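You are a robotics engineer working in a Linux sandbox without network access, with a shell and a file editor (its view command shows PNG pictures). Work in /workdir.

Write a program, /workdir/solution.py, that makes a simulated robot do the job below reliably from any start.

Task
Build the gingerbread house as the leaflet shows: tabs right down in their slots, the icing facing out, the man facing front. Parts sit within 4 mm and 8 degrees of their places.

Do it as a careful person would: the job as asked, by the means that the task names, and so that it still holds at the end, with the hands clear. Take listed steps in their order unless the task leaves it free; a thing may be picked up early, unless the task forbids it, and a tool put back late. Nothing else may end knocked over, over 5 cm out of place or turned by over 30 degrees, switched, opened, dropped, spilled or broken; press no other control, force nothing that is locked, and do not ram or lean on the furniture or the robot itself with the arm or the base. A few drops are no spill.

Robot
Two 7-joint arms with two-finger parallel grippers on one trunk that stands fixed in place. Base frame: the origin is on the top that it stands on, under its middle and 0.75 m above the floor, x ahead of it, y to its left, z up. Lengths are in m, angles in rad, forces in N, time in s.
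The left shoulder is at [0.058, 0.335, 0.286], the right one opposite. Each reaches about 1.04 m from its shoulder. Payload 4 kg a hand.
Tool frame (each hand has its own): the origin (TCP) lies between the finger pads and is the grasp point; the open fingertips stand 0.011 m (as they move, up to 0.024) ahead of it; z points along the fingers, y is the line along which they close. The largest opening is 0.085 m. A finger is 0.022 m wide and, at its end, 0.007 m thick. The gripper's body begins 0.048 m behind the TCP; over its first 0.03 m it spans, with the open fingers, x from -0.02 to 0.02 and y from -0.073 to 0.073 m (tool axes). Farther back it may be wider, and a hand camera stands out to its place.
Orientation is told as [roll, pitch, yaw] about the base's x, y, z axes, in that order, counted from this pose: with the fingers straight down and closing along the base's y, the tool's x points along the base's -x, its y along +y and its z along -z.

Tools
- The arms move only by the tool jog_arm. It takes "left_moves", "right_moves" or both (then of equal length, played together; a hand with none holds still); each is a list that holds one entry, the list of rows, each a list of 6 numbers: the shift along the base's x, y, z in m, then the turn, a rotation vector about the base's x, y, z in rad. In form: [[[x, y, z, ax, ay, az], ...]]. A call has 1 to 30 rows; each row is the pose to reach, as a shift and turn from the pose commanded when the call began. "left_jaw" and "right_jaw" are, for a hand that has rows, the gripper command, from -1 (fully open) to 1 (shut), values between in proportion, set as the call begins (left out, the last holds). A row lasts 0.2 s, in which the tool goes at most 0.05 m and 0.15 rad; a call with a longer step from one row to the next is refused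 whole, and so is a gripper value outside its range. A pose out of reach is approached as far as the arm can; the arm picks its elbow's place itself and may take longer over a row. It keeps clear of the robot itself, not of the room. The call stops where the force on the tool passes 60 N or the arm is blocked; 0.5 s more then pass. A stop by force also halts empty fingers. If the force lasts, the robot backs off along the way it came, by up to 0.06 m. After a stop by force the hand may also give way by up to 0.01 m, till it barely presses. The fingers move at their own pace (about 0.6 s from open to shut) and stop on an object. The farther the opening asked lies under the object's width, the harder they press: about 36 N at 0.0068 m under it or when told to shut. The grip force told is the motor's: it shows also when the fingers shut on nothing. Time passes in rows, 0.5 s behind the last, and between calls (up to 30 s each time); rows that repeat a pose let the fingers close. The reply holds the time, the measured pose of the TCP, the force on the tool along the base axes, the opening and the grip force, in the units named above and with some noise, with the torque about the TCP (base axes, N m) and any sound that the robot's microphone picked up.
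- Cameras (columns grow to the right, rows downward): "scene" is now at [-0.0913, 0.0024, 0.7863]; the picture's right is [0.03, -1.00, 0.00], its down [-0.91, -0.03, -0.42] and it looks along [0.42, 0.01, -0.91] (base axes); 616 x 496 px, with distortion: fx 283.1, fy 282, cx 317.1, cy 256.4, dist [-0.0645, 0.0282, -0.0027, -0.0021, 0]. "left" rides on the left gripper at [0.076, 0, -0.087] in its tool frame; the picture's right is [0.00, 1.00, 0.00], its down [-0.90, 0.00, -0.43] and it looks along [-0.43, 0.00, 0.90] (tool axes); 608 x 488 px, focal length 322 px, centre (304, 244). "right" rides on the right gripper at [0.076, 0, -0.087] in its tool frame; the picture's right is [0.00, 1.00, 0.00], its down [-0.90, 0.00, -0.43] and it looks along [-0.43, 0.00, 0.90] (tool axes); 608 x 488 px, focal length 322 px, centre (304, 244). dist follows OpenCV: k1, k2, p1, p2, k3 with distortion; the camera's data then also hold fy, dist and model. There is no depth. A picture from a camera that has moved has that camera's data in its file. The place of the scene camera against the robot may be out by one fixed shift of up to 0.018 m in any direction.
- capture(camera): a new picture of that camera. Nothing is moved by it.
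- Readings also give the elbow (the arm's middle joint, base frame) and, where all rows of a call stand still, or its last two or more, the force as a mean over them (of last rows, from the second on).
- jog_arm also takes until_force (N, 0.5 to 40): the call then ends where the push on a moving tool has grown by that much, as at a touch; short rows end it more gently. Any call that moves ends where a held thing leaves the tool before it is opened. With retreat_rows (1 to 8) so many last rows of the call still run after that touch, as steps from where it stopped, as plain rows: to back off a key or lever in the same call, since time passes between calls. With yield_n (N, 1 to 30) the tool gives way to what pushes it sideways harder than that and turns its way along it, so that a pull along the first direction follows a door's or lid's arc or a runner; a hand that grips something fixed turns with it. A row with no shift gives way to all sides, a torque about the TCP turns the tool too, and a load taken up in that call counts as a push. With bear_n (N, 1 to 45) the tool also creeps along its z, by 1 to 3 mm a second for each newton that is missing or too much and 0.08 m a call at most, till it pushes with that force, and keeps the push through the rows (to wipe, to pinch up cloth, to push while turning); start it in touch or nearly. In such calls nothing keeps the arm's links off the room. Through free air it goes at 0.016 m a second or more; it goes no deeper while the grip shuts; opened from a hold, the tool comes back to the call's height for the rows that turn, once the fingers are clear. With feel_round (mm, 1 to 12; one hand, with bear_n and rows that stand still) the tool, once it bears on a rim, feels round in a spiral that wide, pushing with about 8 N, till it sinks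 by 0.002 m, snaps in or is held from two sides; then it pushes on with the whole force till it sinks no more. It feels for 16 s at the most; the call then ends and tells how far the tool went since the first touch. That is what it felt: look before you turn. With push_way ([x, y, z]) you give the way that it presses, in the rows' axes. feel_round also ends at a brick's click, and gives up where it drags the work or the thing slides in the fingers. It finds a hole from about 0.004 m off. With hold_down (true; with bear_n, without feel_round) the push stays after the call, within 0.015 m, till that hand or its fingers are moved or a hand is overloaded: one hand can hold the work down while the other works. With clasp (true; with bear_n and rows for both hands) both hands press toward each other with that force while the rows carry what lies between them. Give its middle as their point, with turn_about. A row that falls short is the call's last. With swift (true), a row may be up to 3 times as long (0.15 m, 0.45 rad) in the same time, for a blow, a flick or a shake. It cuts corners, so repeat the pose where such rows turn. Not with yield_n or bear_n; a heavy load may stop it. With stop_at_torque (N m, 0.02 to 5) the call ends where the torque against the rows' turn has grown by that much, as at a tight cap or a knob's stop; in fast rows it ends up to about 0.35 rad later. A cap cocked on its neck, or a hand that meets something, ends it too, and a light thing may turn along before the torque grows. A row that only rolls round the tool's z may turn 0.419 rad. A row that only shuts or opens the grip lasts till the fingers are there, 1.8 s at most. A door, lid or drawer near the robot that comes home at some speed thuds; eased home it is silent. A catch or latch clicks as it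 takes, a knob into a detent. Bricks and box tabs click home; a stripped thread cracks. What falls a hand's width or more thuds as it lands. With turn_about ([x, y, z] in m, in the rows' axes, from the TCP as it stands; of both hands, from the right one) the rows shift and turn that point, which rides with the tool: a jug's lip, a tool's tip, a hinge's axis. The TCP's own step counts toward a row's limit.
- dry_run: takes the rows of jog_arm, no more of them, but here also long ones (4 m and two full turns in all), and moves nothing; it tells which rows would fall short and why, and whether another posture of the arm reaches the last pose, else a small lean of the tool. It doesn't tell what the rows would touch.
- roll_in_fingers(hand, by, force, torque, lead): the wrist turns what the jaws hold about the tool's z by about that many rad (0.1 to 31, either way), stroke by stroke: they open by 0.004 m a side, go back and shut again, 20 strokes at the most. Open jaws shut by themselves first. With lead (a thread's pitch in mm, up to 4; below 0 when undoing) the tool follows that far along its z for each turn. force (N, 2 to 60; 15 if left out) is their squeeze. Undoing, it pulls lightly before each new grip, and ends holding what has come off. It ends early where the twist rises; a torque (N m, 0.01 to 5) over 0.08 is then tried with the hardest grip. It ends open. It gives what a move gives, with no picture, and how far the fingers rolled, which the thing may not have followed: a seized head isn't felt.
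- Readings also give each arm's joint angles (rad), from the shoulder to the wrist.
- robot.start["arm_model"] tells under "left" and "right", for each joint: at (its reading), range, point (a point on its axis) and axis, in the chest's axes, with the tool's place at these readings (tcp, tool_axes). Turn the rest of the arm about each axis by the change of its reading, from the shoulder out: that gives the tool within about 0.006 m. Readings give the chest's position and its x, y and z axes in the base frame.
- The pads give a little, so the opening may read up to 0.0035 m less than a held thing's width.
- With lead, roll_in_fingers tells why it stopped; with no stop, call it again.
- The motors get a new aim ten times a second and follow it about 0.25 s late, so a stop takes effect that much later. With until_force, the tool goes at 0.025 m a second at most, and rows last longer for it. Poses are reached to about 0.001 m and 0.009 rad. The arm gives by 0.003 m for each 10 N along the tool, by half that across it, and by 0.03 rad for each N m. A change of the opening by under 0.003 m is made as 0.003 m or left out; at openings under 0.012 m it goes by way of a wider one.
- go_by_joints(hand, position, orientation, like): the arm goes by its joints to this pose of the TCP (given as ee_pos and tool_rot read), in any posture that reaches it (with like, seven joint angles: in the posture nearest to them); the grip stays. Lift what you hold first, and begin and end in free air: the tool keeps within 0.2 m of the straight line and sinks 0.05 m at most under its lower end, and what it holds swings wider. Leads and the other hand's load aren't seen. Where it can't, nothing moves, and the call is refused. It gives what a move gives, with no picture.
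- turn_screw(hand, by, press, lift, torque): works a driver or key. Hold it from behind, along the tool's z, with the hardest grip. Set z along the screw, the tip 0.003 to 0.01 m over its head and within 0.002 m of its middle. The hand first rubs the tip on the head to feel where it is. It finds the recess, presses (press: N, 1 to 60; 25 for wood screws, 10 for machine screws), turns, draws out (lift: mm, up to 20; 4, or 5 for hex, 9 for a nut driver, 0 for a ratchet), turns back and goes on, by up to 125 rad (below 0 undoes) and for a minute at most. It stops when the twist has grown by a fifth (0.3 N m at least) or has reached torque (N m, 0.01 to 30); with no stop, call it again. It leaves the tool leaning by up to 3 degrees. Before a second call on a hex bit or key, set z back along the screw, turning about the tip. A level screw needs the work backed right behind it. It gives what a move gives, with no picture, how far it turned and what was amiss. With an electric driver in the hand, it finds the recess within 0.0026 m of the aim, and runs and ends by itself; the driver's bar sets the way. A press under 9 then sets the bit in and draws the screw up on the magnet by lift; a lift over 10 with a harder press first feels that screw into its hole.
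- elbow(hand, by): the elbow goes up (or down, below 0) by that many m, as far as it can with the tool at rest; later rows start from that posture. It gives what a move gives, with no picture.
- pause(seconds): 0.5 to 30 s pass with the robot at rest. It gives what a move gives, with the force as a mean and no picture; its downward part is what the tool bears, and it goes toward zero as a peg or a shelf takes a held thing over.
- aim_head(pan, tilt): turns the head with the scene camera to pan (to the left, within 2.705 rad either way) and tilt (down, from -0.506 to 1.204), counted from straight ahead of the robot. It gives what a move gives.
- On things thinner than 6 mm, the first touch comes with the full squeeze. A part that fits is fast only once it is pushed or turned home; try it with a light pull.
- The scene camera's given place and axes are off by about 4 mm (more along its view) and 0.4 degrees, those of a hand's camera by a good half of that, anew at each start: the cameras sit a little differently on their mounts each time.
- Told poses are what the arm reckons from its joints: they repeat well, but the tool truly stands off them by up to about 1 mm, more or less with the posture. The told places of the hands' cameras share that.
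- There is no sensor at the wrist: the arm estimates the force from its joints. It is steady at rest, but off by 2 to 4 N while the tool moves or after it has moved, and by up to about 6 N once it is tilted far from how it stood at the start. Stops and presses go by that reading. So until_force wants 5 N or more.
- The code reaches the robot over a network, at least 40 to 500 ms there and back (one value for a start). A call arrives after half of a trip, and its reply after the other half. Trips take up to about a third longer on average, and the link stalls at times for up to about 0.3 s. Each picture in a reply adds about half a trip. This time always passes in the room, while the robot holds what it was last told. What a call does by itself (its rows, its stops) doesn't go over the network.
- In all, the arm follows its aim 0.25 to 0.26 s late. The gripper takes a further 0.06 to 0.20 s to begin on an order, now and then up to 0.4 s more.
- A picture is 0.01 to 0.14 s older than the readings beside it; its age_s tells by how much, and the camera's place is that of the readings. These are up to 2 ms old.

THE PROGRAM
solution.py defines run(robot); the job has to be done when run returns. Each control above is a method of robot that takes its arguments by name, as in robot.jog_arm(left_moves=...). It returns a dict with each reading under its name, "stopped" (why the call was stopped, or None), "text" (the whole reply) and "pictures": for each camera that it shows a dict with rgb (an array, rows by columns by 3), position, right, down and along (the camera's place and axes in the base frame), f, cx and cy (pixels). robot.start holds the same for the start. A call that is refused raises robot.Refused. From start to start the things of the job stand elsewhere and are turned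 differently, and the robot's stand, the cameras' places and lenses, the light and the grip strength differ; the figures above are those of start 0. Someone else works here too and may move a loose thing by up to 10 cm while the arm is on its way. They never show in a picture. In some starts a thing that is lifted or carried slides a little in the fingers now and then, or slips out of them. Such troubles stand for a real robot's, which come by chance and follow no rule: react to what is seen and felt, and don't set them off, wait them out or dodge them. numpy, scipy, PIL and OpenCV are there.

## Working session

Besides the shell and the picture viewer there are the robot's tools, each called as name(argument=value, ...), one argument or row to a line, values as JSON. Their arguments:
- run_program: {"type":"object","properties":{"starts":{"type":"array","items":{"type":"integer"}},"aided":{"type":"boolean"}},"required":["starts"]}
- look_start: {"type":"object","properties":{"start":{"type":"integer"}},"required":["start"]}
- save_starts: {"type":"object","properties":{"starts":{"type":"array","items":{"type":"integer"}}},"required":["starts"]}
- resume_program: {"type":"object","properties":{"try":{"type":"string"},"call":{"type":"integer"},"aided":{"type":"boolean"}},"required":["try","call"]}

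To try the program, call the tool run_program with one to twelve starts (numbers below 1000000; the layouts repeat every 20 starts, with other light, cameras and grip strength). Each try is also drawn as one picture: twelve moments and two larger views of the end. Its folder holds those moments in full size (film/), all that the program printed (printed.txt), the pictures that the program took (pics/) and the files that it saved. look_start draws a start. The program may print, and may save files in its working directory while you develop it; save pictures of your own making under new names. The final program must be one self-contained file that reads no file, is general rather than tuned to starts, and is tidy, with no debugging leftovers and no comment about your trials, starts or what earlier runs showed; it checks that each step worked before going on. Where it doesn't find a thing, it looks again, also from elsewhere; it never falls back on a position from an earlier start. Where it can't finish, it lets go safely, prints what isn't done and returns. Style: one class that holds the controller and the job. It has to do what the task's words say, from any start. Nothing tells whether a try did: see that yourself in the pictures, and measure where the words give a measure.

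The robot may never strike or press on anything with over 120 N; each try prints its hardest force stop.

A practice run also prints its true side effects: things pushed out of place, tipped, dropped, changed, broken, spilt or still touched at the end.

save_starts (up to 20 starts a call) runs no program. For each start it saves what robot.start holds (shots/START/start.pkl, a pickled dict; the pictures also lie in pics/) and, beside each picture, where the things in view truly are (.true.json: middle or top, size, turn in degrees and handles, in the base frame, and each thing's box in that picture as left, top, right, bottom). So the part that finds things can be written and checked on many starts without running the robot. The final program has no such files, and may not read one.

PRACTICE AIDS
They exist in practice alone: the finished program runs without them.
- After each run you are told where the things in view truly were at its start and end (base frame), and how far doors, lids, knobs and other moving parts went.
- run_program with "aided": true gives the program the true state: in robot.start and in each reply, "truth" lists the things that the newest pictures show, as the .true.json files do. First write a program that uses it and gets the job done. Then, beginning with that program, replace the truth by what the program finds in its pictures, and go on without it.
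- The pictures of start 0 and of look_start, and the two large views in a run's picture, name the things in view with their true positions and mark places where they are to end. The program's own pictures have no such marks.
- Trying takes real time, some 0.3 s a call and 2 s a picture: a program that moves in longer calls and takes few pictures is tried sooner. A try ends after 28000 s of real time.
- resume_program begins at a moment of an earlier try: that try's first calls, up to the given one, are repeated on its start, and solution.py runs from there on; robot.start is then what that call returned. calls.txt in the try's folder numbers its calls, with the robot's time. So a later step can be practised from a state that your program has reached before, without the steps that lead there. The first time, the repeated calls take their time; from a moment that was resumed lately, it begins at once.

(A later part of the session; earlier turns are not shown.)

```bash
cd /workdir; sed -n 520,982p src/b_job.py
```

```text
        spread = FREE * (0.5, 0.15, 0.5, 0.2, 1, 0.2)
        self.best_fit(views, part, [part.pose], None, spread, (6, 12), wobble=STEADY)
        if not self.shows(part):
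            part.pose = None
            raise RuntimeError("it does not lie where it was seen")

    def drag(self, part):
        """Draws a part some way into the open, with the fingertips on its top."""
        moved = [pose((x, y, 0)) @ part.pose for x, y in arc(0, 0, 0.035)]
        shift = moved[self.room(part, moved).argmax()][:3, 3] - part.pose[:3, 3]
        corners = apply(part.pose, np.insert(part.shape.outline, 1, 0, axis=1))
        top = corners[corners[:, 2] > corners[:, 2].max() - 0.01].mean(0)
        top[2] += part.shape.high[1] * abs(part.pose[2, 1]) + fingertip(0)
        tools = [pose(top, heading * DEG * Z) @ DOWN for heading in range(0, 360, 30)]
        costs = {(hand, k): strain(hand, tool) + crowding(self.clearance(tool, 0, part))
                 for hand, (k, tool) in product(HANDS, enumerate(tools))}
        hand, k = min(costs, key=costs.get)
        if costs[hand, k] > 15:
            raise RuntimeError("no hand can get at it where it lies")
        self.set_out(hand, raised(tools[k], 0.04), 0.004)
        self.feel_down(hand, raised(tools[k], -0.01))
        self.move({hand: self.way(hand, pose(shift) @ self.aim[hand], pace=0.004)}, bear_n=5)
        self.aim[hand], part.pose = self.tool[hand], None
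        self.go(hand, raised(self.aim[hand], 0.04), pace=0.01)

    def lift_by_edges(self, part, plan):
        """Lifts a lying part, and offers it to the left hand or else lays it down in a better spot."""
        hand, opening = plan.hand, min(plan.hold.width + 0.01, FULL_OPENING)
        part.tried.append(plan)
        self.look_closely(hand, part, plan.grip)
        target, advance = part.pose @ plan.grip, fingertip(plan.hold.width) - fingertip(opening)
        self.go(hand, drawn_back(target, 0.03), opening=opening)
        reached = self.feel_down(hand, drawn_back(target, -advance - 0.005)) < 0.003 + 2 * part.shape.high[1]
        self.go(hand, drawn_back(self.aim[hand], advance + 0.001))
        if not (reached and self.pinch(hand, plan.hold)):
            self.go(hand, drawn_back(target, 0.06), pace=0.01, opening=opening)
            part.pose = None
            raise RuntimeError("the fingers found no hold on its edges")
        part.seat = self.between_pads(inverse(self.tool[hand]) @ part.pose, inverse(plan.grip))
        part.edges, self.held[hand] = plan.hold, part
        self.go(hand, drawn_back(target, 0.02), pace=0.005)
        part.tried.clear()
        if plan.offers:
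            self.offer(part)
        else:
            self.lay_down(hand)

    def offer(self, part):
        """Holds the part upright in the right hand, and measures it there."""
        for _ in range(3):
            self.set_out("right", self.offering(part.seat))
            middle, views = apply(part.pose, part.shape.middle), [self.look("right")]
            for eye in ((0.19, 0.06, 0.11), (0.1, 0.18, 0.13)):
                self.set_out("left", aimed(middle + self.site[:3, :3] @ eye, middle), FULL_OPENING)
                views.append(self.look("left"))
            swung = [self.tool["right"] @ about(PINCH[:3, 3], turned(Y, angle)) @ part.seat
                     for angle in sorted(span(90, 15), key=abs)]
            self.pin_down(views, part, swung, 4 * MM)
            if part.pose is None:
                break
            part.seat = inverse(self.tool["right"]) @ part.pose
            if part.pose[2, 2] > np.cos(6 * DEG):
                return
        self.lay_down("right")

    def lay_down(self, hand):
        """Lays the part that a hand holds by its edges in a free spot where it can be lifted well."""
        part = self.held[hand]

        def cost(place):
            tool, part.pose = place @ inverse(part.seat), place
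            plan = self.plan_by_edges(part)
            gap = self.clearance(raised(tool, 0.015), FULL_OPENING, part)
            return strain(hand, tool) + crowding(gap) + (plan.cost if plan else 40)

        flat = [turned(Z, heading) @ DOWN @ part.seat for heading in range(0, 360, 30)]
        spots = grid(np.arange(-0.2, 0.15, 0.02), np.arange(-0.16, 0.1, 0.02), (BOARD + part.shape.high[1],))
        poses = self.site @ lattice(spots, [pose(-apply(turn, part.shape.middle)) @ turn for turn in flat])
        target = min(poses[np.argsort(-self.room(part, poses))[:60]], key=cost) @ inverse(part.seat)
        self.set_out(hand, raised(target, 0.04))
        self.feel_down(hand, raised(target, -0.005))
        self.release(hand, part.edges.width + 0.01, 0.07)
        part.pose = None

    # ------------------------------------------------------------ taking a part

    def retrieve(self, part):
        """Does the next thing that brings a fallen part nearer to being taken the usual way."""
        if self.held["right"]:
            self.lay_down("right")
        elif len(part.tried) < 2 and (plan := self.plan_by_edges(part)):
            self.lift_by_edges(part, plan)
        else:
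            part.tried.clear()
            self.drag(part)

    def approach(self, part):
        """Brings the left hand over the part and measures where it is now. Returns the plan to take it."""
        stick = part.name == "candy stick"
        for _ in range(6):
            if part.pose is None:
                if self.held["right"]:
                    self.lay_down("right")
                self.hunt(self.tour(), part)
            if part.pose is None:
                raise RuntimeError("it is nowhere to be seen")
            if self.in_its_hole(part):
                raise RuntimeError("it already stands in its hole")
            plan = self.plan(part)
            if plan is None:
                self.retrieve(part)
                continue
            self.set_out("left", drawn_back(plan.start @ plan.grip, 0.055), part.hold.width + 0.01)
            views, expected = [self.look("left")], apply(part.pose, part.shape.middle)
            if stick and part.pose[2, 3] < self.site[2, 3] + BOARD * 0.7:
                self.search(views, part)
            else:
                spread = STANDING * (0.5, 1, 1, 0.5, 0.5, 0.7)
                self.best_fit(views, part, [part.pose], part.pose, spread, (6, 14), wobble=STEADY)
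                if not (self.shows(part) or self.held["right"]):
                    part.pose = None
            if part.pose is not None and np.linalg.norm(apply(part.pose, part.shape.middle) - expected) < 0.012:
                if self.held["right"]:
                    part.seat = inverse(self.tool["right"]) @ part.pose
                again = self.plan(part)
                if again is None:
                    continue
                if np.linalg.norm(rotvec(inverse(self.aim["left"]) @ again.start @ again.grip)) > 0.15:
                    self.set_out("left", drawn_back(again.start @ again.grip, 0.055))
                return again
        raise RuntimeError("it does not stay where it was seen")

    def pinch(self, hand, hold):
        """Closes the fingers on a part. Returns whether they hold it.

        More than a millimetre under its width they would dent gingerbread. So slight a pinch turns
        out now firm and now feeble, and a feeble one is made again.
        """
        width = hold.width
        for attempt, enough in enumerate(hold.firm * np.geomspace(1, 0.35, 14)):
            self.set_fingers(hand, width - hold.under, rows=2)
            if self.squeeze[hand] > enough:
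                return True
            if self.squeeze[hand] < 0.5:
                width -= 0.3 * MM if hold.edgewise else 0.02 * MM * (attempt > 3)
            width = min(width, self.opening[hand] + (0.25 + 0.1 * self.squeeze[hand]) * MM)
            if width < 0.7 * hold.width or width < hold.width - 5 * MM:
                break
            self.set_fingers(hand, hold.width + 0.004)
        return False

    def take(self, part):
        plan = self.approach(part)
        for shift in (0, 0.02, -0.02, 0.04) if part.name == "candy stick" else (0, 0):
            grip = pose(shift * X) @ plan.grip
            if self.feel_down("left", plan.start @ grip) < 2 * MM:
                break
            self.go("left", drawn_back(plan.start @ grip, 0.028))
        else:
            if plan.gaps[0] < 3 * MM:
                self.retrieve(part)
            raise RuntimeError("the fingers met something on the way down")
        if not self.pinch("left", part.hold):
            self.release("left", part.hold.width + 0.01, 0.06)
            raise RuntimeError("the fingers found no hold on it")
        if self.held["right"]:
            self.release("right", part.edges.width + 0.012, 0.06)
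        part.seat = self.between_pads(inverse(self.tool["left"]) @ plan.start, inverse(grip))
        part.end, part.done, self.held["left"] = plan.end, False, part
        self.go("left", raised(self.aim["left"], 0.02), pace=0.008)
        self.park("right")

    @staticmethod
    def between_pads(seat, meant):
        """A part's pose in the hand, laid flat between the pads as the grip meant it to lie."""
        slide = PINCH[:3, 3]
        change = seat @ inverse(meant)
        shift = (apply(change, slide) - slide) * (1, 0, 1)
        return pose(slide + shift, rotvec(change) * Y) @ pose(-slide) @ meant

    def release(self, hand, opening, retreat):
        """Opens the fingers and draws them back, slowly at first."""
        self.held[hand] = None
        self.set_fingers(hand, opening)
        clear, away = (drawn_back(self.aim[hand], length) for length in (retreat - 0.035, retreat))
        self.travel({hand: self.way(hand, clear, pace=0.008) + route(hand, clear, away)})

    def let_go(self, part):
        """Lets go of a part in its place; a lollipop first comes to rest between the loosened fingers."""
        if part.name == "lollipop":
            self.set_fingers("left", part.hold.width + 0.0028, rows=6)
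        widths = part.hold.width + np.array([0.014, 0.009, 0.005])
        roomy = [width for width in widths if self.clearance(self.aim["left"], width, part) > 3 * MM]
        self.release("left", max(roomy, default=widths[-1]), 0.06 + 0.02 * part.hold.edgewise)

    # ------------------------------------------------------------ measuring a part

    def best_fit(self, views, part, guesses, frame, spread, reaches, **terms):
        """Fits the part from each guess and keeps the result that finds the most edges."""
        best = None
        for guess, reach in product(guesses, reaches):
            part.pose = guess
            loose = (part, guess @ pose(part.shape.middle) if frame is None else frame, spread)
            fit([Record(**vars(view)) for view in views], self.things(), [loose], reach=reach, **terms)
            if best is None or part.hits * part.match > 1.2 * best[0] * best[1]:
                best = part.hits, part.match, part.pose
        part.hits, part.match, part.pose = best

    def measure_held(self, face_on):
        """Measures the held part against the ground; returns its pose in the hand's told frame.

        Seen from its edge, a part only tells whether it has slid; then None is returned.
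        """
        part, views = self.held["left"], [self.look(hand) for hand in HANDS]
        if face_on:
            part.sweets = part.seat, sweet_rows(views[0], part.shape, part.seat)
        elif abs(row_shift(part.sweets[1], sweet_rows(views[0], part.shape, part.sweets[0]))) > 3:
            return None
        fit(views, self.things(), [], [self.ground])
        tool = views[0].camera @ inverse(self.mounts["left"] @ MOUNT)
        guesses, spread = [tool @ part.seat], SLIDING * (0.25, 1, 0.25, 1, 0.25, 1)
        if face_on:
            slides = lattice(grid(span(0.016, 0.002), (0,), span(0.016, 0.002)),
                             [turned(Y, angle) for angle in span(24, 2)])
            poses = tool @ PINCH @ slides @ inverse(PINCH) @ part.seat
            guesses.append(poses[likeness(views, part.shape, poses).argmax()])
            if part.name == "lollipop":
                guesses.append(guesses[0] @ pose(3.5 * MM * Z))
            spread = SLIDING * (np.array([1, 2, 1, 4, 1, 4]) if part.hold.edgewise else 1)
        self.best_fit(views, part, guesses, tool @ PINCH, spread, (4, 9) if face_on else (4,),
                      anchors=[self.ground], wobble=(0.3 * MM, 0.6e-3))
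        if face_on and not self.shows(part) or part.name == "candy stick" and self.squeeze["left"] < 0.5:
            self.held["left"], part.pose = None, None
            raise RuntimeError("it is not in the hand")
        part.seat = inverse(tool) @ part.pose
        return inverse(self.tool["left"]) @ part.pose

    @staticmethod
    def shows(part):
        return part.hits > 20 and part.match > (0.06 if part.name == "candy stick" else 0.25)

    @staticmethod
    def misfit(part, goal):
        """How far a part's middle is from its place, and by how many degrees it is turned."""
        change = inverse(goal) @ part.pose
        turn = rotvec(change) * ((0, 1, 1) if part.name == "candy stick" else 1)
        middle = part.shape.high * Z / 2
        return np.linalg.norm(apply(change, middle) - middle), np.linalg.norm(turn) / DEG

    def is_home(self, part, goal):
        """Whether a held part is right down. Held by its edges it is harder to measure, but a miss leaves it high."""
        shift, turn = self.misfit(part, goal)
        low = part.hold.edgewise and part.pose[2, 3] < goal[2, 3]
        return shift < (5 if low else 2.5) * MM and turn < 3

    def in_its_hole(self, part):
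        placed = part.name == "lollipop" and part.grip is not None and part.pose is not None
        return placed and self.misfit(part, part.end)[0] < 6 * MM

    def examine(self, views, part):
        """Measures a part that should sit in its place. Returns its misfit."""
        if part.name == "lollipop":
            leans = [(0, 0)] + arc(0, 0, 5.5 * DEG, pieces=8)[1:]
            guesses = [part.end @ about(RIM, pose(turn=(x, y, 0))) for x, y in leans]
            self.best_fit(views, part, guesses, part.end @ pose(RIM), LEANING, (5,), anchors=[self.ground])
        else:
            slips = (0, -0.008, 0.008) if part.name == "candy stick" else (0,)
            self.best_fit(views, part, [part.end @ pose(slip * X) for slip in slips],
                          part.end @ pose(part.shape.middle), FREE, (5, 12), anchors=[self.ground])
        return self.misfit(part, part.end)

    # ------------------------------------------------------------ setting a part

    def bring(self, part, target):
        """Carries the part to a pose, where the right hand's camera comes to watch it."""
        tool = target @ inverse(part.seat)
        if np.linalg.norm((tool - self.aim["left"])[:2, 3]) < 0.025:
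            left = self.way("left", tool, pace=0.01)
        else:
            self.park("right")
            left = self.across("left", tool)
        right = self.watcher_to(part, target)
        self.travel({"left": left, "right": [self.aim["right"]] * max(len(left) - len(right) + 2, 0) + right})

    def faces_front(self, goal):
        return abs(goal[:3, 0] @ self.site[:3, 0]) > 0.5

    def line_up(self, part, goal):
        """Measures the held part and brings it to just over its place. Returns its seat in the hand.

        The watcher has to see the part along the line of the fingers, so some are first shown to it.
        """
        if self.faces_front(goal) and not part.hold.edgewise:
            self.bring(part, raised(goal, 0.018))
            return self.measure_held(face_on=True)
        x, y, _ = apply(inverse(self.site), goal[:3, 3])
        spot, yaws = {"candy stick": ((0, y, 0.14), (0, 180)), "man": ((-0.19, y, 0.045), (-90,))}.get(
            part.name, ((np.sign(x) * 0.16, y, 0.075), (0,)))
        self.bring(part, min((self.site @ pose(spot) @ turned(Z, yaw) for yaw in yaws),
                             key=lambda shown: strain("left", shown @ inverse(part.seat))))
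        seat = self.measure_held(face_on=True)
        if part.name == "wall":
            askew = goal @ turned(Z, -22 * np.sign(x))
            stops = [raised(askew, 0.085), raised(askew, 0.022)]
            last = route("left", *(end @ inverse(seat) for end in (stops[-1], raised(goal, 0.018))), pace=0.001)
        else:
            yaw = np.arctan2(*(inverse(self.site) @ goal)[1::-1, 0])
            stops = [self.site @ pose(spot, yaw * Z), raised(goal, 0.045), raised(goal, 0.022)]
            last = []
        self.travel({"left": self.way("left", *(end @ inverse(seat) for end in stops)) + last,
                     "right": self.watcher_to(part, goal)})
        return self.measure_held(face_on=False)

    def set_down(self, part):
        """Puts the held part in its place, and lets go once it is seen to be home."""
        goal = final = part.end
        press = 0 if part.name in ("candy stick", "roof") else 1 * MM
        if part.name == "roof":
            second = any(other.name == "roof" and other.done for other in self.parts)
            steep = [goal @ pose((0, 3.5 * MM, 7 * MM * np.sin(angle * DEG))) @ turned(X, angle) @ pose(-3.5 * MM * Y)
                     for angle in ((8, 8) if second else (5, 1))]
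            goal, final = steep[0] @ pose(2 * MM * Z), steep[1]
        for _ in range(4):
            seat = self.line_up(part, goal)
            if seat is not None:
                stops = (end @ inverse(seat) for end in (raised(goal, 0.012), goal, raised(final, -press)))
                self.move({"left": self.way("left", *stops, pace=0.004)}, until_force=7)
                if self.measure_held(self.faces_front(goal)) is not None and self.is_home(part, final):
                    return self.let_go(part)
            self.go("left", raised(self.aim["left"], 0.022), pace=0.008)
        raise RuntimeError("it does not go into its place")

    def plant(self, part):
        """Sticks the held lollipop in its hole in stages, since a miss pushes it up between the pads."""
        self.bring(part, raised(part.end, 0.018))
        for aside in (0, 0, 1.2, -1.2, 2.2, -2.2):
            hole = pose(aside * MM * self.site[:3, 0]) @ part.end
            seat = self.measure_held(face_on=True)
            for heights in ((13,), (12, 6.3), (0,)):
                stops = (raised(hole, height * MM) @ inverse(seat) for height in heights)
                self.move({"left": self.way("left", *stops, pace=0.002)}, until_force=7)
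                seat = self.measure_held(face_on=True)
                if (inverse(part.end) @ part.pose)[2, 3] > (heights[-1] + 2) * MM:
                    break
            else:
                grip = inverse(part.end) @ self.aim["left"]
                part.grip = pose((part.hold.frame - grip @ PINCH)[:3, 3] * (1, 0, 1)) @ grip
                return self.let_go(part)
            self.go("left", raised(part.end, 0.016) @ inverse(seat), pace=0.004)
        raise RuntimeError("it does not go into its hole")

    def inspect(self, part):
        """Looks closely whether a part that was let go sits in its place. Returns its misfit."""
        x, y, _ = apply(inverse(self.site), part.end[:3, 3])
        if part.name in ("wall", "roof"):
            self.travel({"left": self.across("left", self.upright(np.sign(x) * 0.1, y, 0.17, 90 + np.sign(x) * 80))})
        views = [self.look(hand) for hand in HANDS]
        self.follow_ground(views)
        misfit = self.examine(views, part)
        if not self.shows(part):
            part.pose, part.done = None, False
            raise RuntimeError("it is not in its place")
        return misfit

    def stand_up(self, part):
        """A lollipop has play in its hole and topples unless it is let go quite upright; sees to that."""
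        past = np.zeros(3)
        for slack in np.arange(1.25, 2.5, 0.1):
            misfit = self.inspect(part)
            fall = (apply(inverse(part.end) @ part.pose, DISC) - DISC) * (1, 1, 0)
            if misfit[1] < 4 and np.linalg.norm(rotvec(inverse(part.end) @ part.pose)[:2]) < slack * DEG:
                return misfit
            self.set_fingers("left", 0.03)
            if self.feel_down("left", part.end @ pose(fall * X) @ part.grip) < 2 * MM:
                part.grip, past = pose(-0.12 * fall * Y) @ part.grip, 0.7 * past - 0.08 * fall * X
                self.pinch("left", IN_ITS_HOLE)
                self.move({"left": self.way("left", part.end @ pose(past) @ part.grip, pace=0.0015)})
            self.let_go(part)
        return self.inspect(part)

    # ------------------------------------------------------------ the job

    def effort(self, part, goal):
        if part.pose is None:
            return np.inf
        return np.linalg.norm(part.pose[:3, 3] - goal[:3, 3]) + np.linalg.norm(rotvec(inverse(part.pose) @ goal))

    def install(self, part):
        """Takes the part and sets it, again if need be. Returns whether it sits in its place."""
        for attempt in range(9):
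            try:
                if not self.held["left"] and self.in_its_hole(part):
                    self.set_out("left", drawn_back(part.end @ part.grip, 0.06), 0.03)
                    self.travel({"right": self.watcher_to(part, part.end)})
                else:
                    if not self.held["left"]:
                        self.take(part)
                    (self.plant if part.name == "lollipop" else self.set_down)(part)
                shift, turn = (self.stand_up if part.name == "lollipop" else self.inspect)(part)
                lenient = attempt > 1 or part.name == "lollipop"
                part.done = (shift < 3.8 * MM and turn < 7.5) if lenient else (shift < 2.5 * MM and turn < 3.5)
                if part.done:
                    return True
                print(f"{part.name}: {shift / MM:.1f} mm and {turn:.0f} degrees out of place")
            except (RuntimeError, self.robot.Refused) as trouble:
                print(f"{part.name}: {trouble}")
        return False

    def review(self):
        """Looks the house over from all sides, and sets again what has shifted and can be reached."""
        views = self.tour()
        self.follow_ground(views)
        for part in self.parts:
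            if part.done:
                shift, turn = self.examine(views, part)
                if self.shows(part):
                    part.done = shift < 3.5 * MM and turn < (3.5 if part.name == "lollipop" else 6.3)
                elif part.name != "wall":
                    part.pose, part.done = None, False
        for part in self.parts:
            if not part.done and part.end is not None and part.name in TWO_FACED + ("man",):
                self.install(part)

    def wind_up(self):
        """Puts down whatever a hand still holds, and takes both hands clear."""
        if self.held["right"]:
            self.lay_down("right")
        part = self.held["left"]
        if part:
            target = (part.end if part.origin is None else part.origin) @ inverse(part.seat)
            self.park("right")
            self.move({"left": self.across("left", raised(target, 0.03))})
            self.feel_down("left", target)
            self.let_go(part)
        self.set_out("left", self.upright(0.1, 0.05, 0.28, 90))

    def build(self):
        self.survey()
        for name, goal in STEPS:
            spare = [part for part in self.parts if part.name == name and part.goal is None]
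            part = min(spare, key=lambda part: self.effort(part, self.site @ goal))
            part.goal = goal
            if not self.install(part):
                return
        self.review()

    def work(self):
        for stage in (self.build, self.wind_up):
            try:
                stage()
            except (RuntimeError, self.robot.Refused) as trouble:
                print(trouble)
            if self.site is None:
                break
        missing = [name for name, _ in STEPS]
        for part in self.parts:
            if part.done:
                missing.remove(part.name)
        print("Not done: " + ", ".join(missing) if missing else "The house is built.")


def run(robot):
    HouseBuilder(robot).work()
```

```bash
cd /workdir; cat src/z_debug.py; cat dev/hook8.py; ls runs; ls dev
```

```text
# ================= practice only =================
import pickle, time, traceback
np.set_printoptions(precision=2, suppress=True, linewidth=200)
_fit = fit
_B = None
_out = open('detail.txt', 'w')
_print = print
def note(*a): _print(*a, file=_out); _out.flush()
def print(*a): _print(*a); note('!!!', *a)
def _six(T): return np.r_[T[:3, 3] * 1000, rotvec(T) / DEG]
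def _snap(t): return dict(name=t.name, pose=t.pose.copy(), size=np.r_[t.shape.low, t.shape.high])
def fit(views, things, loose, anchors=(), **kw):
    before = [t.pose for t, _, _ in loose]; cams = [v.camera for v in views]; snap0 = [_snap(t) for t in things]
    _fit(views, things, loose, anchors, **kw)
    _B.fits.append(dict(views=[v.index for v in views], cams0=cams, cams=[v.camera for v in views], things0=snap0, things=[_snap(t) for t in things],
        loose=[([i for i, o in enumerate(things) if o is t], f, s) for t, f, s in loose], kw={k: v for k, v in kw.items() if k != 'mounts'}, anchors=len(anchors)))
    for (t, f, s), b in zip(loose, before):
        at = _six(inverse(_B.site) @ t.pose) if _B.site is not None else _six(t.pose)
        off = _six(inverse(t.end) @ t.pose) if getattr(t, 'end', None) is not None else ''
        note('  fit', len(_B.fits) - 1, [v.index for v in views] if len(views) < 4 else len(views), t.name, 'm %.2f/%d' % (t.match, t.hits), 'moved', _six(inverse(b) @ t.pose), *(('off', off) if len(off) and np.abs(off[:3]).max() < 40 else ('at', at)))
    if not loose: note('  cams', len(_B.fits) - 1, 'g %.2f' % anchors[0].match, *[_six(inverse(v.tool) @ v.camera @ inverse(c) @ v.tool) for v, c in zip(views, cams)])
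_row_shift = row_shift
def row_shift(a, b):
    s = _row_shift(a, b); note('  rows', s, round(float(a.sum())), round(float(b.sum()))); return s
class Spy:
    def __init__(s, robot): s.r = robot; s.n = 0; s.start = robot.start; s.Refused = robot.Refused; s.last = dict(robot.start); s.limit = 1300; s.before = None
    def __getattr__(s, name):
        def call(**kw):
            s.n += 1
            if s.n > s.limit: raise KeyboardInterrupt('too many calls')
            if s.before: kw = s.before(name, kw) or kw
            rep = getattr(s.r, name)(**kw); s.rep = rep
            if name not in ('capture', 'dry_run'):
                s.last = rep
                h = 'right' if 'right_moves' in kw and 'left_moves' not in kw else 'left'
                p = np.array(rep[h + '_ee_pos']); p = apply(inverse(_B.site), p) if _B.site is not None else p
                extra = [l[:200] for l in rep['text'].split('\n') if l and not l.startswith(('left_', 'right_', 't:', 'chest', 'head pan', 'left joints', 'right joints'))]
                n = len((kw.get('left_moves') or kw.get('right_moves') or [[]])[0])
                note(s.n, rep['t'], name[:3], n, h[0] + 'U' * ('until_force' in kw), np.round(p * 1000, 1), 'F', rep[h + '_ft_force'], 'w', rep[h + '_gripper_width'], rep[h + '_grasp_force'], (rep['stopped'] or '')[:90], *[e for e in extra if e[:30] not in (rep['stopped'] or '')],
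                      *(('jL', np.round(rep['left_joint angles'], 1), 'jR', np.round(rep['right_joint angles'], 1)) if n > 9 or n == 0 else ()))
            return rep
        return call
class Debug(HouseBuilder):
    def look(self, camera):
        v = super().look(camera); rep = self.robot.rep; v.index = len(self.log)
        pic = dict(rep['pictures'][camera])
        self.log.append(dict(tag=self.tag, cam=camera, pic=pic, state={k: x for k, x in self.robot.last.items() if k not in ('pictures', 'arm_model')}, truth=rep.get('truth'), mount=self.mounts.get(camera), call=self.robot.n))
        self.truth = rep.get('truth') or getattr(self, 'truth', None)
        return v
    def search(self, views, part, *a, **k):
        t = time.time(); p = super().search(views, part, *a, **k); note('search', part.name, p, round(time.time() - t, 2)); return p
    def truths(self, part):
        for t in self.truth or []:
            if part.name in t['name'] and part.pose is not None:
                d = np.array(t['centre']) - apply(part.pose, (part.shape.low + part.shape.high) / 2)
                if np.linalg.norm(d) < .05: return ('TRUE', d @ self.site[:3, :3] * 1000, t.get('yaw'), t.get('tilt'))
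        return ('TRUE?', [(np.round(apply(inverse(self.site), t['centre']) * 1000), t.get('tilt')) for t in self.truth or [] if part.name in t['name']])
    def pin_down(self, views, part, seeds, size):
        t = time.time(); self.hunts.append(dict(views=[v.index for v in views], cams=[v.camera for v in views], things=[_snap(o) for o in self.things(part)], name=part.name, origin=part.origin, end=part.end, site=self.site, seeds=seeds, size=size))
        super().pin_down(views, part, seeds, size)
        note('PIN', len(self.hunts) - 1, part.name, 'm %.2f/%d' % (part.match, part.hits), part.pose is not None and (np.round(apply(inverse(self.site) @ part.pose, part.shape.middle) * 1000), 'up', part.pose[2, :3]), *self.truths(part), round(time.time() - t, 1))
    def plan_by_edges(self, part):
        o = super().plan_by_edges(part)
        if any(part is p for p in self.held.values()): return o
        note('NOEDGES') if o is None else note('EDGES', part.name, o.hand, o.hold.frame[:3, 3] * 1000, 'offers', o.offers, 'gap %.1f cost %.1f' % (o.gap * 1000, o.cost)); return o
    def drag(self, part):
        note('DRAG', part.name); super().drag(part)
    def examine(self, views, part):
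        out = super().examine(views, part)
        if len(views) > 2: note('REVIEW', part.name, '%.1f %.1f' % (out[0] * 1000, out[1]), 'm %.2f/%d' % (part.match, part.hits), *self.truths(part))
        return out
    def move(self, paths, opening=None, **terms):
        touch = bool(terms); part = self.held['left']; n = len(paths.get('left', ()))
        if part and n > 7 and not touch and self.drops.get(id(part)) and self.luck.random() < (1 if self.faces_front(part.end) else .6):
            self.drops[id(part)] -= 1; k = int(self.luck.integers(1, n)); note('!!! FORCED DROP', part.name, k, n)
            cut = lambda a, b: {h: (p + [p[-1]] * 99)[a:b] for h, p in paths.items()}
            if super().move(cut(0, k)): super().move(cut(k, k + 3), part.hold.width + .012)
            self.set_fingers('left', part.hold.width + .012, 3); self.set_fingers('left', part.hold.width - part.hold.under)
            return False
        return super().move(paths, opening, **terms)
    def plan(self, part, *a, **k):
        out = super().plan(part, *a, **k); note('NOPLAN', part.name) if out is None else note('plan', part.name, _six(out.grip @ DOWN), 'gaps', np.array(out.gaps) * 1000); return out
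    def install(self, part):
        self.tag = part.name; note('=====', part.name, 'call', self.robot.n)
        if self.luck.random() < self.drop_rate.get(part.name, self.drop_rate.get('*', 0)): self.drops[id(part)] = 1
        return super().install(part)
    def pinch(self, hand, hold):
        self.tries = []; out = super().pinch(hand, hold); note('GRIP', self.tag, hand, ' '.join('%.1f/%.1f' % t for t in self.tries[::2])); self.tries = []; return out
    tries = []
    def set_fingers(self, hand, opening, rows=1):
        super().set_fingers(hand, opening, rows); self.tries = self.tries + [(self.opening[hand] * 1000, self.squeeze[hand])]
    def let_go(self, part):
        note('SEATED', part.name, _six(inverse(part.end) @ part.pose)); super().let_go(part)
    def inspect(self, part):
        out = super().inspect(part); note('INSPECT', part.name, '%.1f %.1f' % (out[0] * 1000, out[1]), 'm %.2f/%d' % (part.match, part.hits))
        for t in self.truth or []:
            mid = apply(part.end, (part.shape.low + part.shape.high) / 2)
            if part.name in t['name'] and np.linalg.norm(np.array(t['centre']) - mid) < 0.04:
                note('  TRUTH', t['name'], (np.array(t['centre']) - mid) @ self.site[:3, :3] * 1000, t.get('yaw'), t.get('tilt'), t.get('foot_top_z'))
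        return out
def run(robot):
    global _B
    _B = Debug(Spy(robot)); _B.log = []; _B.fits = []; _B.tag = ''; _B.hunts = []; _B.drops = {}; _B.drop_rate = {}; _B.luck = np.random.default_rng(int(robot.start['pictures']['scene']['rgb'].sum()))
    #HOOK
    try:
        _B.work()
    except BaseException:
        note(traceback.format_exc()); _print(traceback.format_exc()[-300:])
    _print('calls', _B.robot.n, 't', _B.robot.last['t'], 'site', _B.site is not None and _six(_B.site))
    pickle.dump(_B.log, open('log.pkl', 'wb')); pickle.dump(dict(hunts=_B.hunts, fits=_B.fits, site=_B.site, mounts=_B.mounts), open('fits.pkl', 'wb'))
def exp():
    B = _B; B.survey(); B.drop_rate = {'*': 1}
    def pick(k):
        name, goal = STEPS[k]
        part = min([p for p in B.parts if p.name == name and p.goal is None], key=lambda p: B.effort(p, B.site @ goal)); part.goal = goal
        return part
    for k in (int(B.luck.integers(0, 2)), int(B.luck.integers(2, 4)), int(B.luck.integers(7, 9)), int(B.luck.integers(9, 12))):
        part = pick(k); n0 = B.robot.n
        if B.install(part): print('ok', part.name, B.robot.n - n0)
        else: print('FAILED', part.name); B.wind_up()
_B.build = exp
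002_start8
003_start8
004_start8
005_start8
006_start10
006_start12
006_start8
007_start8
008_start8
009_start107
009_start108
010_start104
010_start107
010_start108
011_start100
011_start102
011_start103
011_start105
011_start107
011_start109
012_start111
012_start113
012_start115
012_start117
012_start118
012_start120
013_start107
013_start111
013_start113
014_start101
014_start106
014_start110
014_start112
014_start114
014_start116
014_start119
014_start127
015_start101
015_start106
015_start112
015_start116
016_start121
016_start122
016_start123
016_start124
016_start125
016_start126
017_start100
017_start101
017_start102
017_start103
017_start104
017_start105
018_start101
018_start103
018_start104
018_start116
019_start128
019_start129
019_start130
019_start131
019_start132
019_start133
019_start134
019_start135
020_start136
020_start137
020_start138
020_start139
020_start140
020_start141
020_start142
020_start143
020_start144
020_start145
020_start146
020_start147
021_start148
021_start149
021_start150
021_start151
021_start152
021_start153
021_start154
021_start155
021_start156
021_start157
021_start158
021_start159
022_start160
022_start161
022_start162
022_start163
022_start164
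022_start165
023_start166
023_start167
023_start168
023_start169
023_start170
023_start171
023_start172
023_start173
023_start174
023_start175
023_start176
023_start177
024_start178
024_start179
024_start180
024_start181
024_start182
024_start183
024_start184
024_start185
024_start186
024_start187
024_start188
024_start189
025_start178
026_start190
026_start191
026_start192
026_start193
026_start194
026_start195
026_start196
026_start197
026_start198
026_start199
027_start200
027_start201
027_start202
027_start203
027_start204
027_start205
027_start206
027_start207
027_start208
027_start209
027_start210
027_start211
028_start211
029_start211
030_start211
031_start211
032_start200
033_start200
034_start200
035_start200
035_start204
035_start208
035_start211
035_start212
035_start213
035_start214
035_start215
035_start216
035_start217
035_start218
035_start219
a_vision_011.py
a_vision_013.py
a_vision_015.py
a_vision_018.py
a_vision_019.py
a_vision_020b.py
a_vision_021.py
b_job_011.py
b_job_013.py
b_job_015.py
b_job_018.py
b_job_019.py
b_job_020b.py
b_job_021.py
b_job_023.py
b_job_026.py
cal0.py
cal108.pkl
calls.py
ev.sh
fit0.py
g17.py
g18.py
grips.py
gstat.py
hook1.py
hook2.py
hook3.py
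hook4.py
hook5.py
hook6.py
hook7.py
hook8.py
hv.py
last.py
lib0.py
lol.py
lol2.py
mont.py
o.png
ov.py
pics.py
rect.py
seg.sh
shape1.py
shape2.py
slides.py
sol.py
sum.sh
t1.py
t10.py
t11.py
t12.py
t13.py
t14.py
t15.py
t16.py
t17.py
t18.py
t19.py
t2.py
t20.py
t21.py
t22.py
t23.py
t24.py
t25.py
t26.py
t27.py
t28.py
t3.py
t4.py
t5.py
t6.py
t7.py
t8.py
t9.py
tv.py
vis.py
```

```bash
cd /workdir; grep -n "=====" runs/035_start218/detail.txt; awk '/===== candy stick/{f=1} f' runs/035_start218/detail.txt | cut -c1-220 | head -90
```

```text
41:===== window gable call 21
71:===== door gable call 37
109:===== wall call 61
152:===== wall call 91
185:===== roof call 111
218:===== roof call 131
255:===== candy stick call 155
===== candy stick call 155
plan candy stick [24.   0.  27.5  0.   0.   0. ] gaps [8.5 3. ]
156 272.4 jog 12 r [-259.9 -500.7  250. ] F [0.2, 0.8, -0.4] w 0.0851 0.2  jL [ 0.7  0.4 -0.2  1.8  0.1  1.   1.3] jR [-0.   0.7  0.4  1.1 -0.3  1.5 -0.6]
157 278.6 jog 26 l [ 135.8 -182.2   70.4] F [1.6, 1.6, 1.9] w 0.0255 0.0  jL [ 0.6  1.1  0.5  0.8 -0.4  1.3 -0.7] jR [-0.   0.7  0.4  1.1 -0.3  1.5 -0.6]
  fit 104 [61] candy stick m 0.21/56 moved [-1.27 -1.34  0.01  0.01  0.17 -0.38] at [ 157.62 -187.11  -11.99   -0.24    0.05  161.62]
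search candy stick True 0.06
plan candy stick [24.   0.  27.5  0.   0.   0. ] gaps [8.35 3.  ]
159 283.6 jog 14 lU [ 135.1 -179.8   23.9] F [0.4, -2.1, 1.9] w 0.0255 0.4 stopped in row 14 (left hand): the force on the tool changed by as much as was asked; the  jL [ 0.6  1.1  0.5  0.9 -0.4  1.2 -0.7] jR [-0.   0.7 
160 284.5 jog 1 l [ 134.4 -178.4   43.1] F [1.0, -0.6, 1.2] w 0.0255 0.1 
161 288.2 jog 13 lU [ 116.  -172.9   14.5] F [0.9, 0.3, 1.0] w 0.0255 0.1  jL [ 0.6  1.1  0.4  1.  -0.4  1.2 -0.7] jR [-0.   0.7  0.4  1.1 -0.3  1.5 -0.6]
162 289.4 jog 2 l [ 115.7 -173.    15.8] F [1.4, 0.5, 0.1] w 0.0103 0.1 
GRIP candy stick left 10.3/0.1
163 290.6 jog 1 l [ 115.7 -173.    15.7] F [1.4, 0.2, 0.0] w 0.0255 0.0 
164 292.1 jog 5 l [ 115.5 -172.5   75. ] F [1.1, -0.7, 0.0] w 0.0255 0.1 
!!! candy stick: the fingers found no hold on it
plan candy stick [24.   0.  27.5  0.   0.   0. ] gaps [8.35 3.  ]
165 294.1 jog 3 l [ 134.4 -179.2   70.3] F [1.3, 0.7, 1.5] w 0.0255 0.0 
  fit 105 [62] candy stick m 0.21/45 moved [-0.82  1.42 -0.   -0.01  0.01 -1.43] at [ 187.03 -174.67  -12.     -0.02    0.01    4.57]
search candy stick True 0.05
plan candy stick [-24.    0.   27.5   0.    0.  180. ] gaps [-0.5  3. ]
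167 297.7 jog 8 l [ 163.1 -176.6   71. ] F [-0.6, 1.2, 1.6] w 0.0255 0.1 
  fit 106 [63] candy stick m 0.07/19 moved [-1.51  0.64 -0.   -0.01  0.02  0.1 ] at [ 190.44 -175.52  -12.     -0.01    0.02    6.1 ]
search candy stick True 0.06
plan candy stick [-36.    0.   27.5   0.    0.  180. ] gaps [ 8.39 -0.84]
169 303.0 jog 14 lU [ 154.  -179.3   15.3] F [3.4, 0.4, 0.8] w 0.0255 0.2  jL [ 0.6  1.1  0.5  0.8 -0.5  1.2 -1.1] jR [-0.   0.7  0.4  1.1 -0.3  1.5 -0.6]
170 304.3 jog 2 l [ 154.  -179.4   15.7] F [3.4, 0.4, 1.2] w 0.0161 16.6 
GRIP candy stick left 16.1/16.6
171 305.5 jog 3 l [ 154.2 -179.4   35.5] F [2.2, 0.1, -0.8] w 0.0161 17.1 
172 308.7 jog 13 l [-36.6  22.  167.7] F [3.4, 0.6, 0.3] w 0.0161 17.0  jL [ 1.   0.4  0.6  1.8 -0.3  1.  -1.1] jR [ 0.3  1.1  0.1  0.6 -0.7  1.9 -1.2]
  cams 107 g 0.75 [ 0.29  0.48 -0.08 -0.03  0.02  0.02] [-0.12 -0.49 -0.25  0.05 -0.01  0.01]
  fit 108 [64, 65] candy stick m 0.17/71 moved [ 1.8  -0.21 -1.98 -0.    0.15 -0.26] off [ 0.92  2.07 32.14 -0.37 -0.07 89.64]
  fit 109 [64, 65] candy stick m 0.18/79 moved [ 0.22 -0.24 -2.03 -0.01  0.21 -0.25] off [ 0.95  0.49 32.09 -0.43 -0.02 89.65]
  fit 110 [64, 65] candy stick m 0.08/31 moved [ 1.03 -0.07  0.12 -0.    0.33 -0.07] off [ 0.83 17.3  28.22 -0.51  0.08 89.83]
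  fit 111 [64, 65] candy stick m 0.11/41 moved [ 1.48 -0.26  3.5  -0.02  0.32 -0.1 ] off [ 1.01 17.75 31.59 -0.52  0.06 89.8 ]
175 313.9 jog 15 l [  0.9  59.6 157.4] F [-0.8, -1.1, 1.0] w 0.0161 16.7  jL [ 0.7  0.3  0.2  1.9 -0.1  0.9  0.4] jR [ 0.3  1.   0.1  0.7 -0.7  1.9 -1.2]
  rows 0 6293 6139
  cams 112 g 0.79 [ 0.56 -0.19 -0.13  0.01  0.01  0.02] [ 0.04 -0.   -0.3   0.   -0.    0.02]
  fit 113 [66, 67] candy stick m 0.21/89 moved [ 0.29 -0.03 -1.31 -0.01  1.09 -0.09] off [ 0.33  0.88 20.71 -0.04  1.01 -0.18]
178 316.4 jog 8 lU [ -0.7  60.  141.2] F [1.1, 0.8, -0.1] w 0.0161 16.3 stopped in row 8 (left hand): the force on the tool changed by as much as was asked; the c
  rows 0 6293 6178
  cams 114 g 0.78 [ 0.49 -0.35 -0.26  0.01  0.01  0.02] [ 0.02 -0.02 -0.23 -0.   -0.    0.02]
  fit 115 [68, 69] candy stick m 0.23/98 moved [ 0.37  0.06 -0.15 -0.    0.22  0.07] off [ 0.53 -0.5   4.93 -0.04  0.55 -0.1 ]
181 317.9 jog 3 l [ -0.7  60.4 163.5] F [1.9, -0.3, -1.5] w 0.0161 17.1 
182 321.1 jog 12 r [-260.1 -500.4  250. ] F [0.5, 2.1, -0.6] w 0.0851 0.1  jL [ 0.7  0.3  0.2  1.9 -0.1  0.9  0.4] jR [-0.   0.7  0.4  1.1 -0.2  1.5 -0.6]
183 325.8 jog 17 l [-38.1  21.7 169.7] F [1.0, -0.1, 0.8] w 0.0161 16.6  jL [ 1.1  0.4  0.6  1.8 -0.2  1.  -1.2] jR [ 0.3  1.1  0.1  0.6 -0.7  1.9 -1.2]
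  cams 116 g 0.74 [ 0.07  0.39 -0.03 -0.02  0.01  0.03] [ 0.19 -0.18  0.06  0.02  0.01  0.04]
  fit 117 [70, 71] candy stick m 0.16/67 moved [ 1.8   0.14  1.71  0.01 -1.38  0.1 ] off [ 0.41  2.29 35.5   1.34 -1.23 90.29]
  fit 118 [70, 71] candy stick m 0.15/65 moved [ 1.73  0.15  1.74  0.01 -1.36  0.09] off [ 0.4   2.21 35.52  1.33 -1.21 90.28]
  fit 119 [70, 71] candy stick m 0.18/75 moved [-1.03  0.35 -1.17  0.01 -0.68  0.24] off [ 0.14  7.8  38.14  2.37 -2.24 90.42]
  fit 120 [70, 71] candy stick m 0.24/103 moved [-1.31  0.17 -3.49 -0.    0.86  0.25] off [ 0.32  7.61 35.82  1.15 -1.05 90.45]
186 331.4 jog 15 l [  0.3  67.  157.3] F [-0.1, -0.1, 0.9] w 0.0161 16.1  jL [ 0.7  0.3  0.2  1.9 -0.1  0.9  0.3] jR [ 0.3  1.   0.1  0.7 -0.7  1.9 -1.2]
  rows 0 6290 6126
  cams 121 g 0.76 [ 0.64 -0.17 -0.24  0.    0.03  0.03] [-0.03  0.15 -0.26 -0.01  0.    0.02]
  fit 122 [72, 73] candy stick m 0.29/120 moved [ 0.06  0.06  0.33  0.01 -0.04 -0.05] off [ 0.46  0.5  22.65 -0.04  0.15 -0.02]
189 333.8 jog 8 lU [ -0.1  66.4 140.8] F [1.0, 0.6, 0.3] w 0.0161 16.6 stopped in row 8 (left hand): the force on the tool changed by as much as was asked; the c
  rows 0 6290 6170
  cams 123 g 0.77 [ 0.48 -0.28 -0.17  0.01  0.01  0.03] [-0.3   0.14 -0.19 -0.01 -0.02  0.01]
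  fit 124 [74, 75] candy stick m 0.30/128 moved [ 0.15  0.04  0.26  0.   -0.03 -0.02] off [ 1.04  0.25  6.33 -0.03  0.14 -0.05]
192 335.4 jog 3 l [  0.1  66.2 163.1] F [1.6, 1.6, -1.1] w 0.0161 16.8 
193 338.6 jog 12 r [-260.8 -500.1  249.9] F [0.5, 0.6, 0.0] w 0.0851 0.0  jL [ 0.7  0.3  0.2  1.9 -0.1  0.9  0.4] jR [-0.1  0.7  0.3  1.1 -0.2  1.5 -0.6]
194 342.6 jog 17 l [-45.2  21.6 168.3] F [-0.4, 1.2, 0.7] w 0.0161 16.5  jL [ 1.1  0.4  0.6  1.8 -0.2  1.  -1.2] jR [ 0.3  1.1  0.1  0.6 -0.7  1.9 -1.2]
  cams 125 g 0.76 [ 0.47  0.41 -0.06 -0.02  0.02 -0.  ] [-0.04  0.48  0.15 -0.03 -0.01  0.02]
  fit 126 [76, 77] candy stick m 0.19/80 moved [-0.42 -0.04 -0.55 -0.    0.19  0.02] off [ 0.84 -0.03 33.41 -0.02  0.12 89.8 ]
  fit 127 [76, 77] candy stick m 0.22/93 moved [-0.18 -0.06 -0.72 -0.01 -0.03  0.09] off [ 0.86  0.21 33.24  0.16 -0.06 89.87]
  fit 128 [76, 77] candy stick m 0.18/73 moved [-0.48  0.08 -0.23  0.    0.39  0.12] off [ 0.72  0.28 35.29  1.4  -1.29 89.9 ]
  fit 129 [76, 77] candy stick m 0.15/64 moved [-0.43  0.04 -1.09 -0.    0.81  0.13] off [ 0.76  0.36 34.43  1.07 -0.96 89.9 ]
197 347.0 jog 15 l [  0.6  67.3 157.4] F [-0.7, 1.1, 1.3] w 0.0161 16.8  jL [ 0.7  0.3  0.2  1.9 -0.1  0.9  0.4] jR [ 0.3  1.   0.1  0.7 -0.7  1.9 -1.2]
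  rows 0 6322 6156
  cams 130 g 0.78 [ 0.4   0.15 -0.08 -0.01  0.01  0.03] [ 0.11 -0.1  -0.09 -0.    0.01  0.  ]
  fit 131 [78, 79] candy stick m 0.31/129 moved [0.07 0.16 0.39 0.   0.05 0.08] off [ 0.02  0.71 22.6   0.17  0.04  0.12]
200 349.6 jog 8 lU [  0.2  66.7 137.2] F [-0.4, 0.8, 5.7] w 0.0161 16.7 
  rows 0 6322 6243
  cams 132 g 0.77 [ 0.63 -0.11 -0.42 -0.01  0.02  0.05] [-0.12 -0.11 -0.2   0.   -0.    0.01]
  fit 133 [80, 81] candy stick m 0.31/133 moved [ 0.19 -0.08  0.35 -0.   -0.   -0.12] off [1.06 0.51 3.09 0.06 0.03 0.1 ]
203 351.2 jog 3 l [  0.3  67.2 156.9] F [1.1, 0.8, -0.5] w 0.0161 16.3 
204 354.3 jog 12 r [-260.1 -500.1  250.2] F [-0.3, 0.9, -1.3] w 0.0851 0.1  jL [ 0.7  0.3  0.2  1.9 -0.1  0.9  0.4] jR [-0.   0.7  0.4  1.1 -0.2  1.5 -0.6]
205 359.0 jog 17 l [-45.6  22.1 167.6] F [0.8, 0.3, 1.0] w 0.0161 16.3  jL [ 1.1  0.4  0.6  1.8 -0.3  1.  -1.2] jR [ 0.3  1.1  0.   0.6 -0.7  1.9 -1.2]
  cams 134 g 0.75 [ 0.02  0.33 -0.21 -0.02  0.01  0.01] [ 0.16  0.51 -0.28 -0.03  0.    0.05]
  fit 135 [82, 83] candy stick m 0.20/83 moved [-0.45 -0.06 -0.57 -0.01  0.29  0.04] off [ 0.39 -0.82 32.79 -0.35  0.08 89.85]
  fit 136 [82, 83] candy stick m 0.19/80 moved [-0.32 -0.11 -0.91 -0.01 -0.04  0.1 ] off [ 0.44 -0.69 32.45 -0.1  -0.19 89.91]
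  fit 137 [82, 83] candy stick m 0.19/77 moved [-0.38  0.06 -0.44  0.    0.13  0.09] off [ 0.26 -0.38 34.49  1.35 -1.61 89.9 ]
  fit 138 [82, 83] candy stick m 0.20/83 moved [-0.62 -0.07 -2.18 -0.01  1.69  0.03] off [ 0.39 -0.56 32.74  0.12 -0.39 89.84]
208 364.3 jog 15 l [  0.   67.  156.1] F [0.8, 0.7, 2.0] w 0.0161 16.3  jL [ 0.7  0.3  0.2  1.9 -0.1  0.9  0.4] jR [ 0.3  1.   0.1  0.7 -0.7  1.9 -1.2]
  rows 0 6285 6192
  cams 139 g 0.77 [ 0.52  0.08 -0.2  -0.01  0.02  0.03] [-0.26  0.09 -0.52  0.   -0.    0.01]
  fit 140 [84, 85] candy stick m 0.31/130 moved [ 0.34  0.14  0.37  0.   -0.14  0.04] off [ 0.75  0.41 21.94  0.17 -0.27  0.32]
211 366.9 jog 8 lU [  0.7  66.8 139.1] F [0.4, 0.3, 2.2] w 0.0161 16.5 stopped in row 8 (left hand): the force on the tool changed by as much as was asked; the c
  rows 0 6285 6181
  cams 141 g 0.77 [ 0.44 -0.03 -0.13 -0.01  0.01  0.06] [-0.22  0.05 -0.37  0.   -0.02  0.05]
  fit 142 [86, 87] candy stick m 0.31/131 moved [ 0.2  -0.06  0.36  0.   -0.12 -0.09] off [ 1.09  0.71  5.18  0.05 -0.33 -0.21]
```

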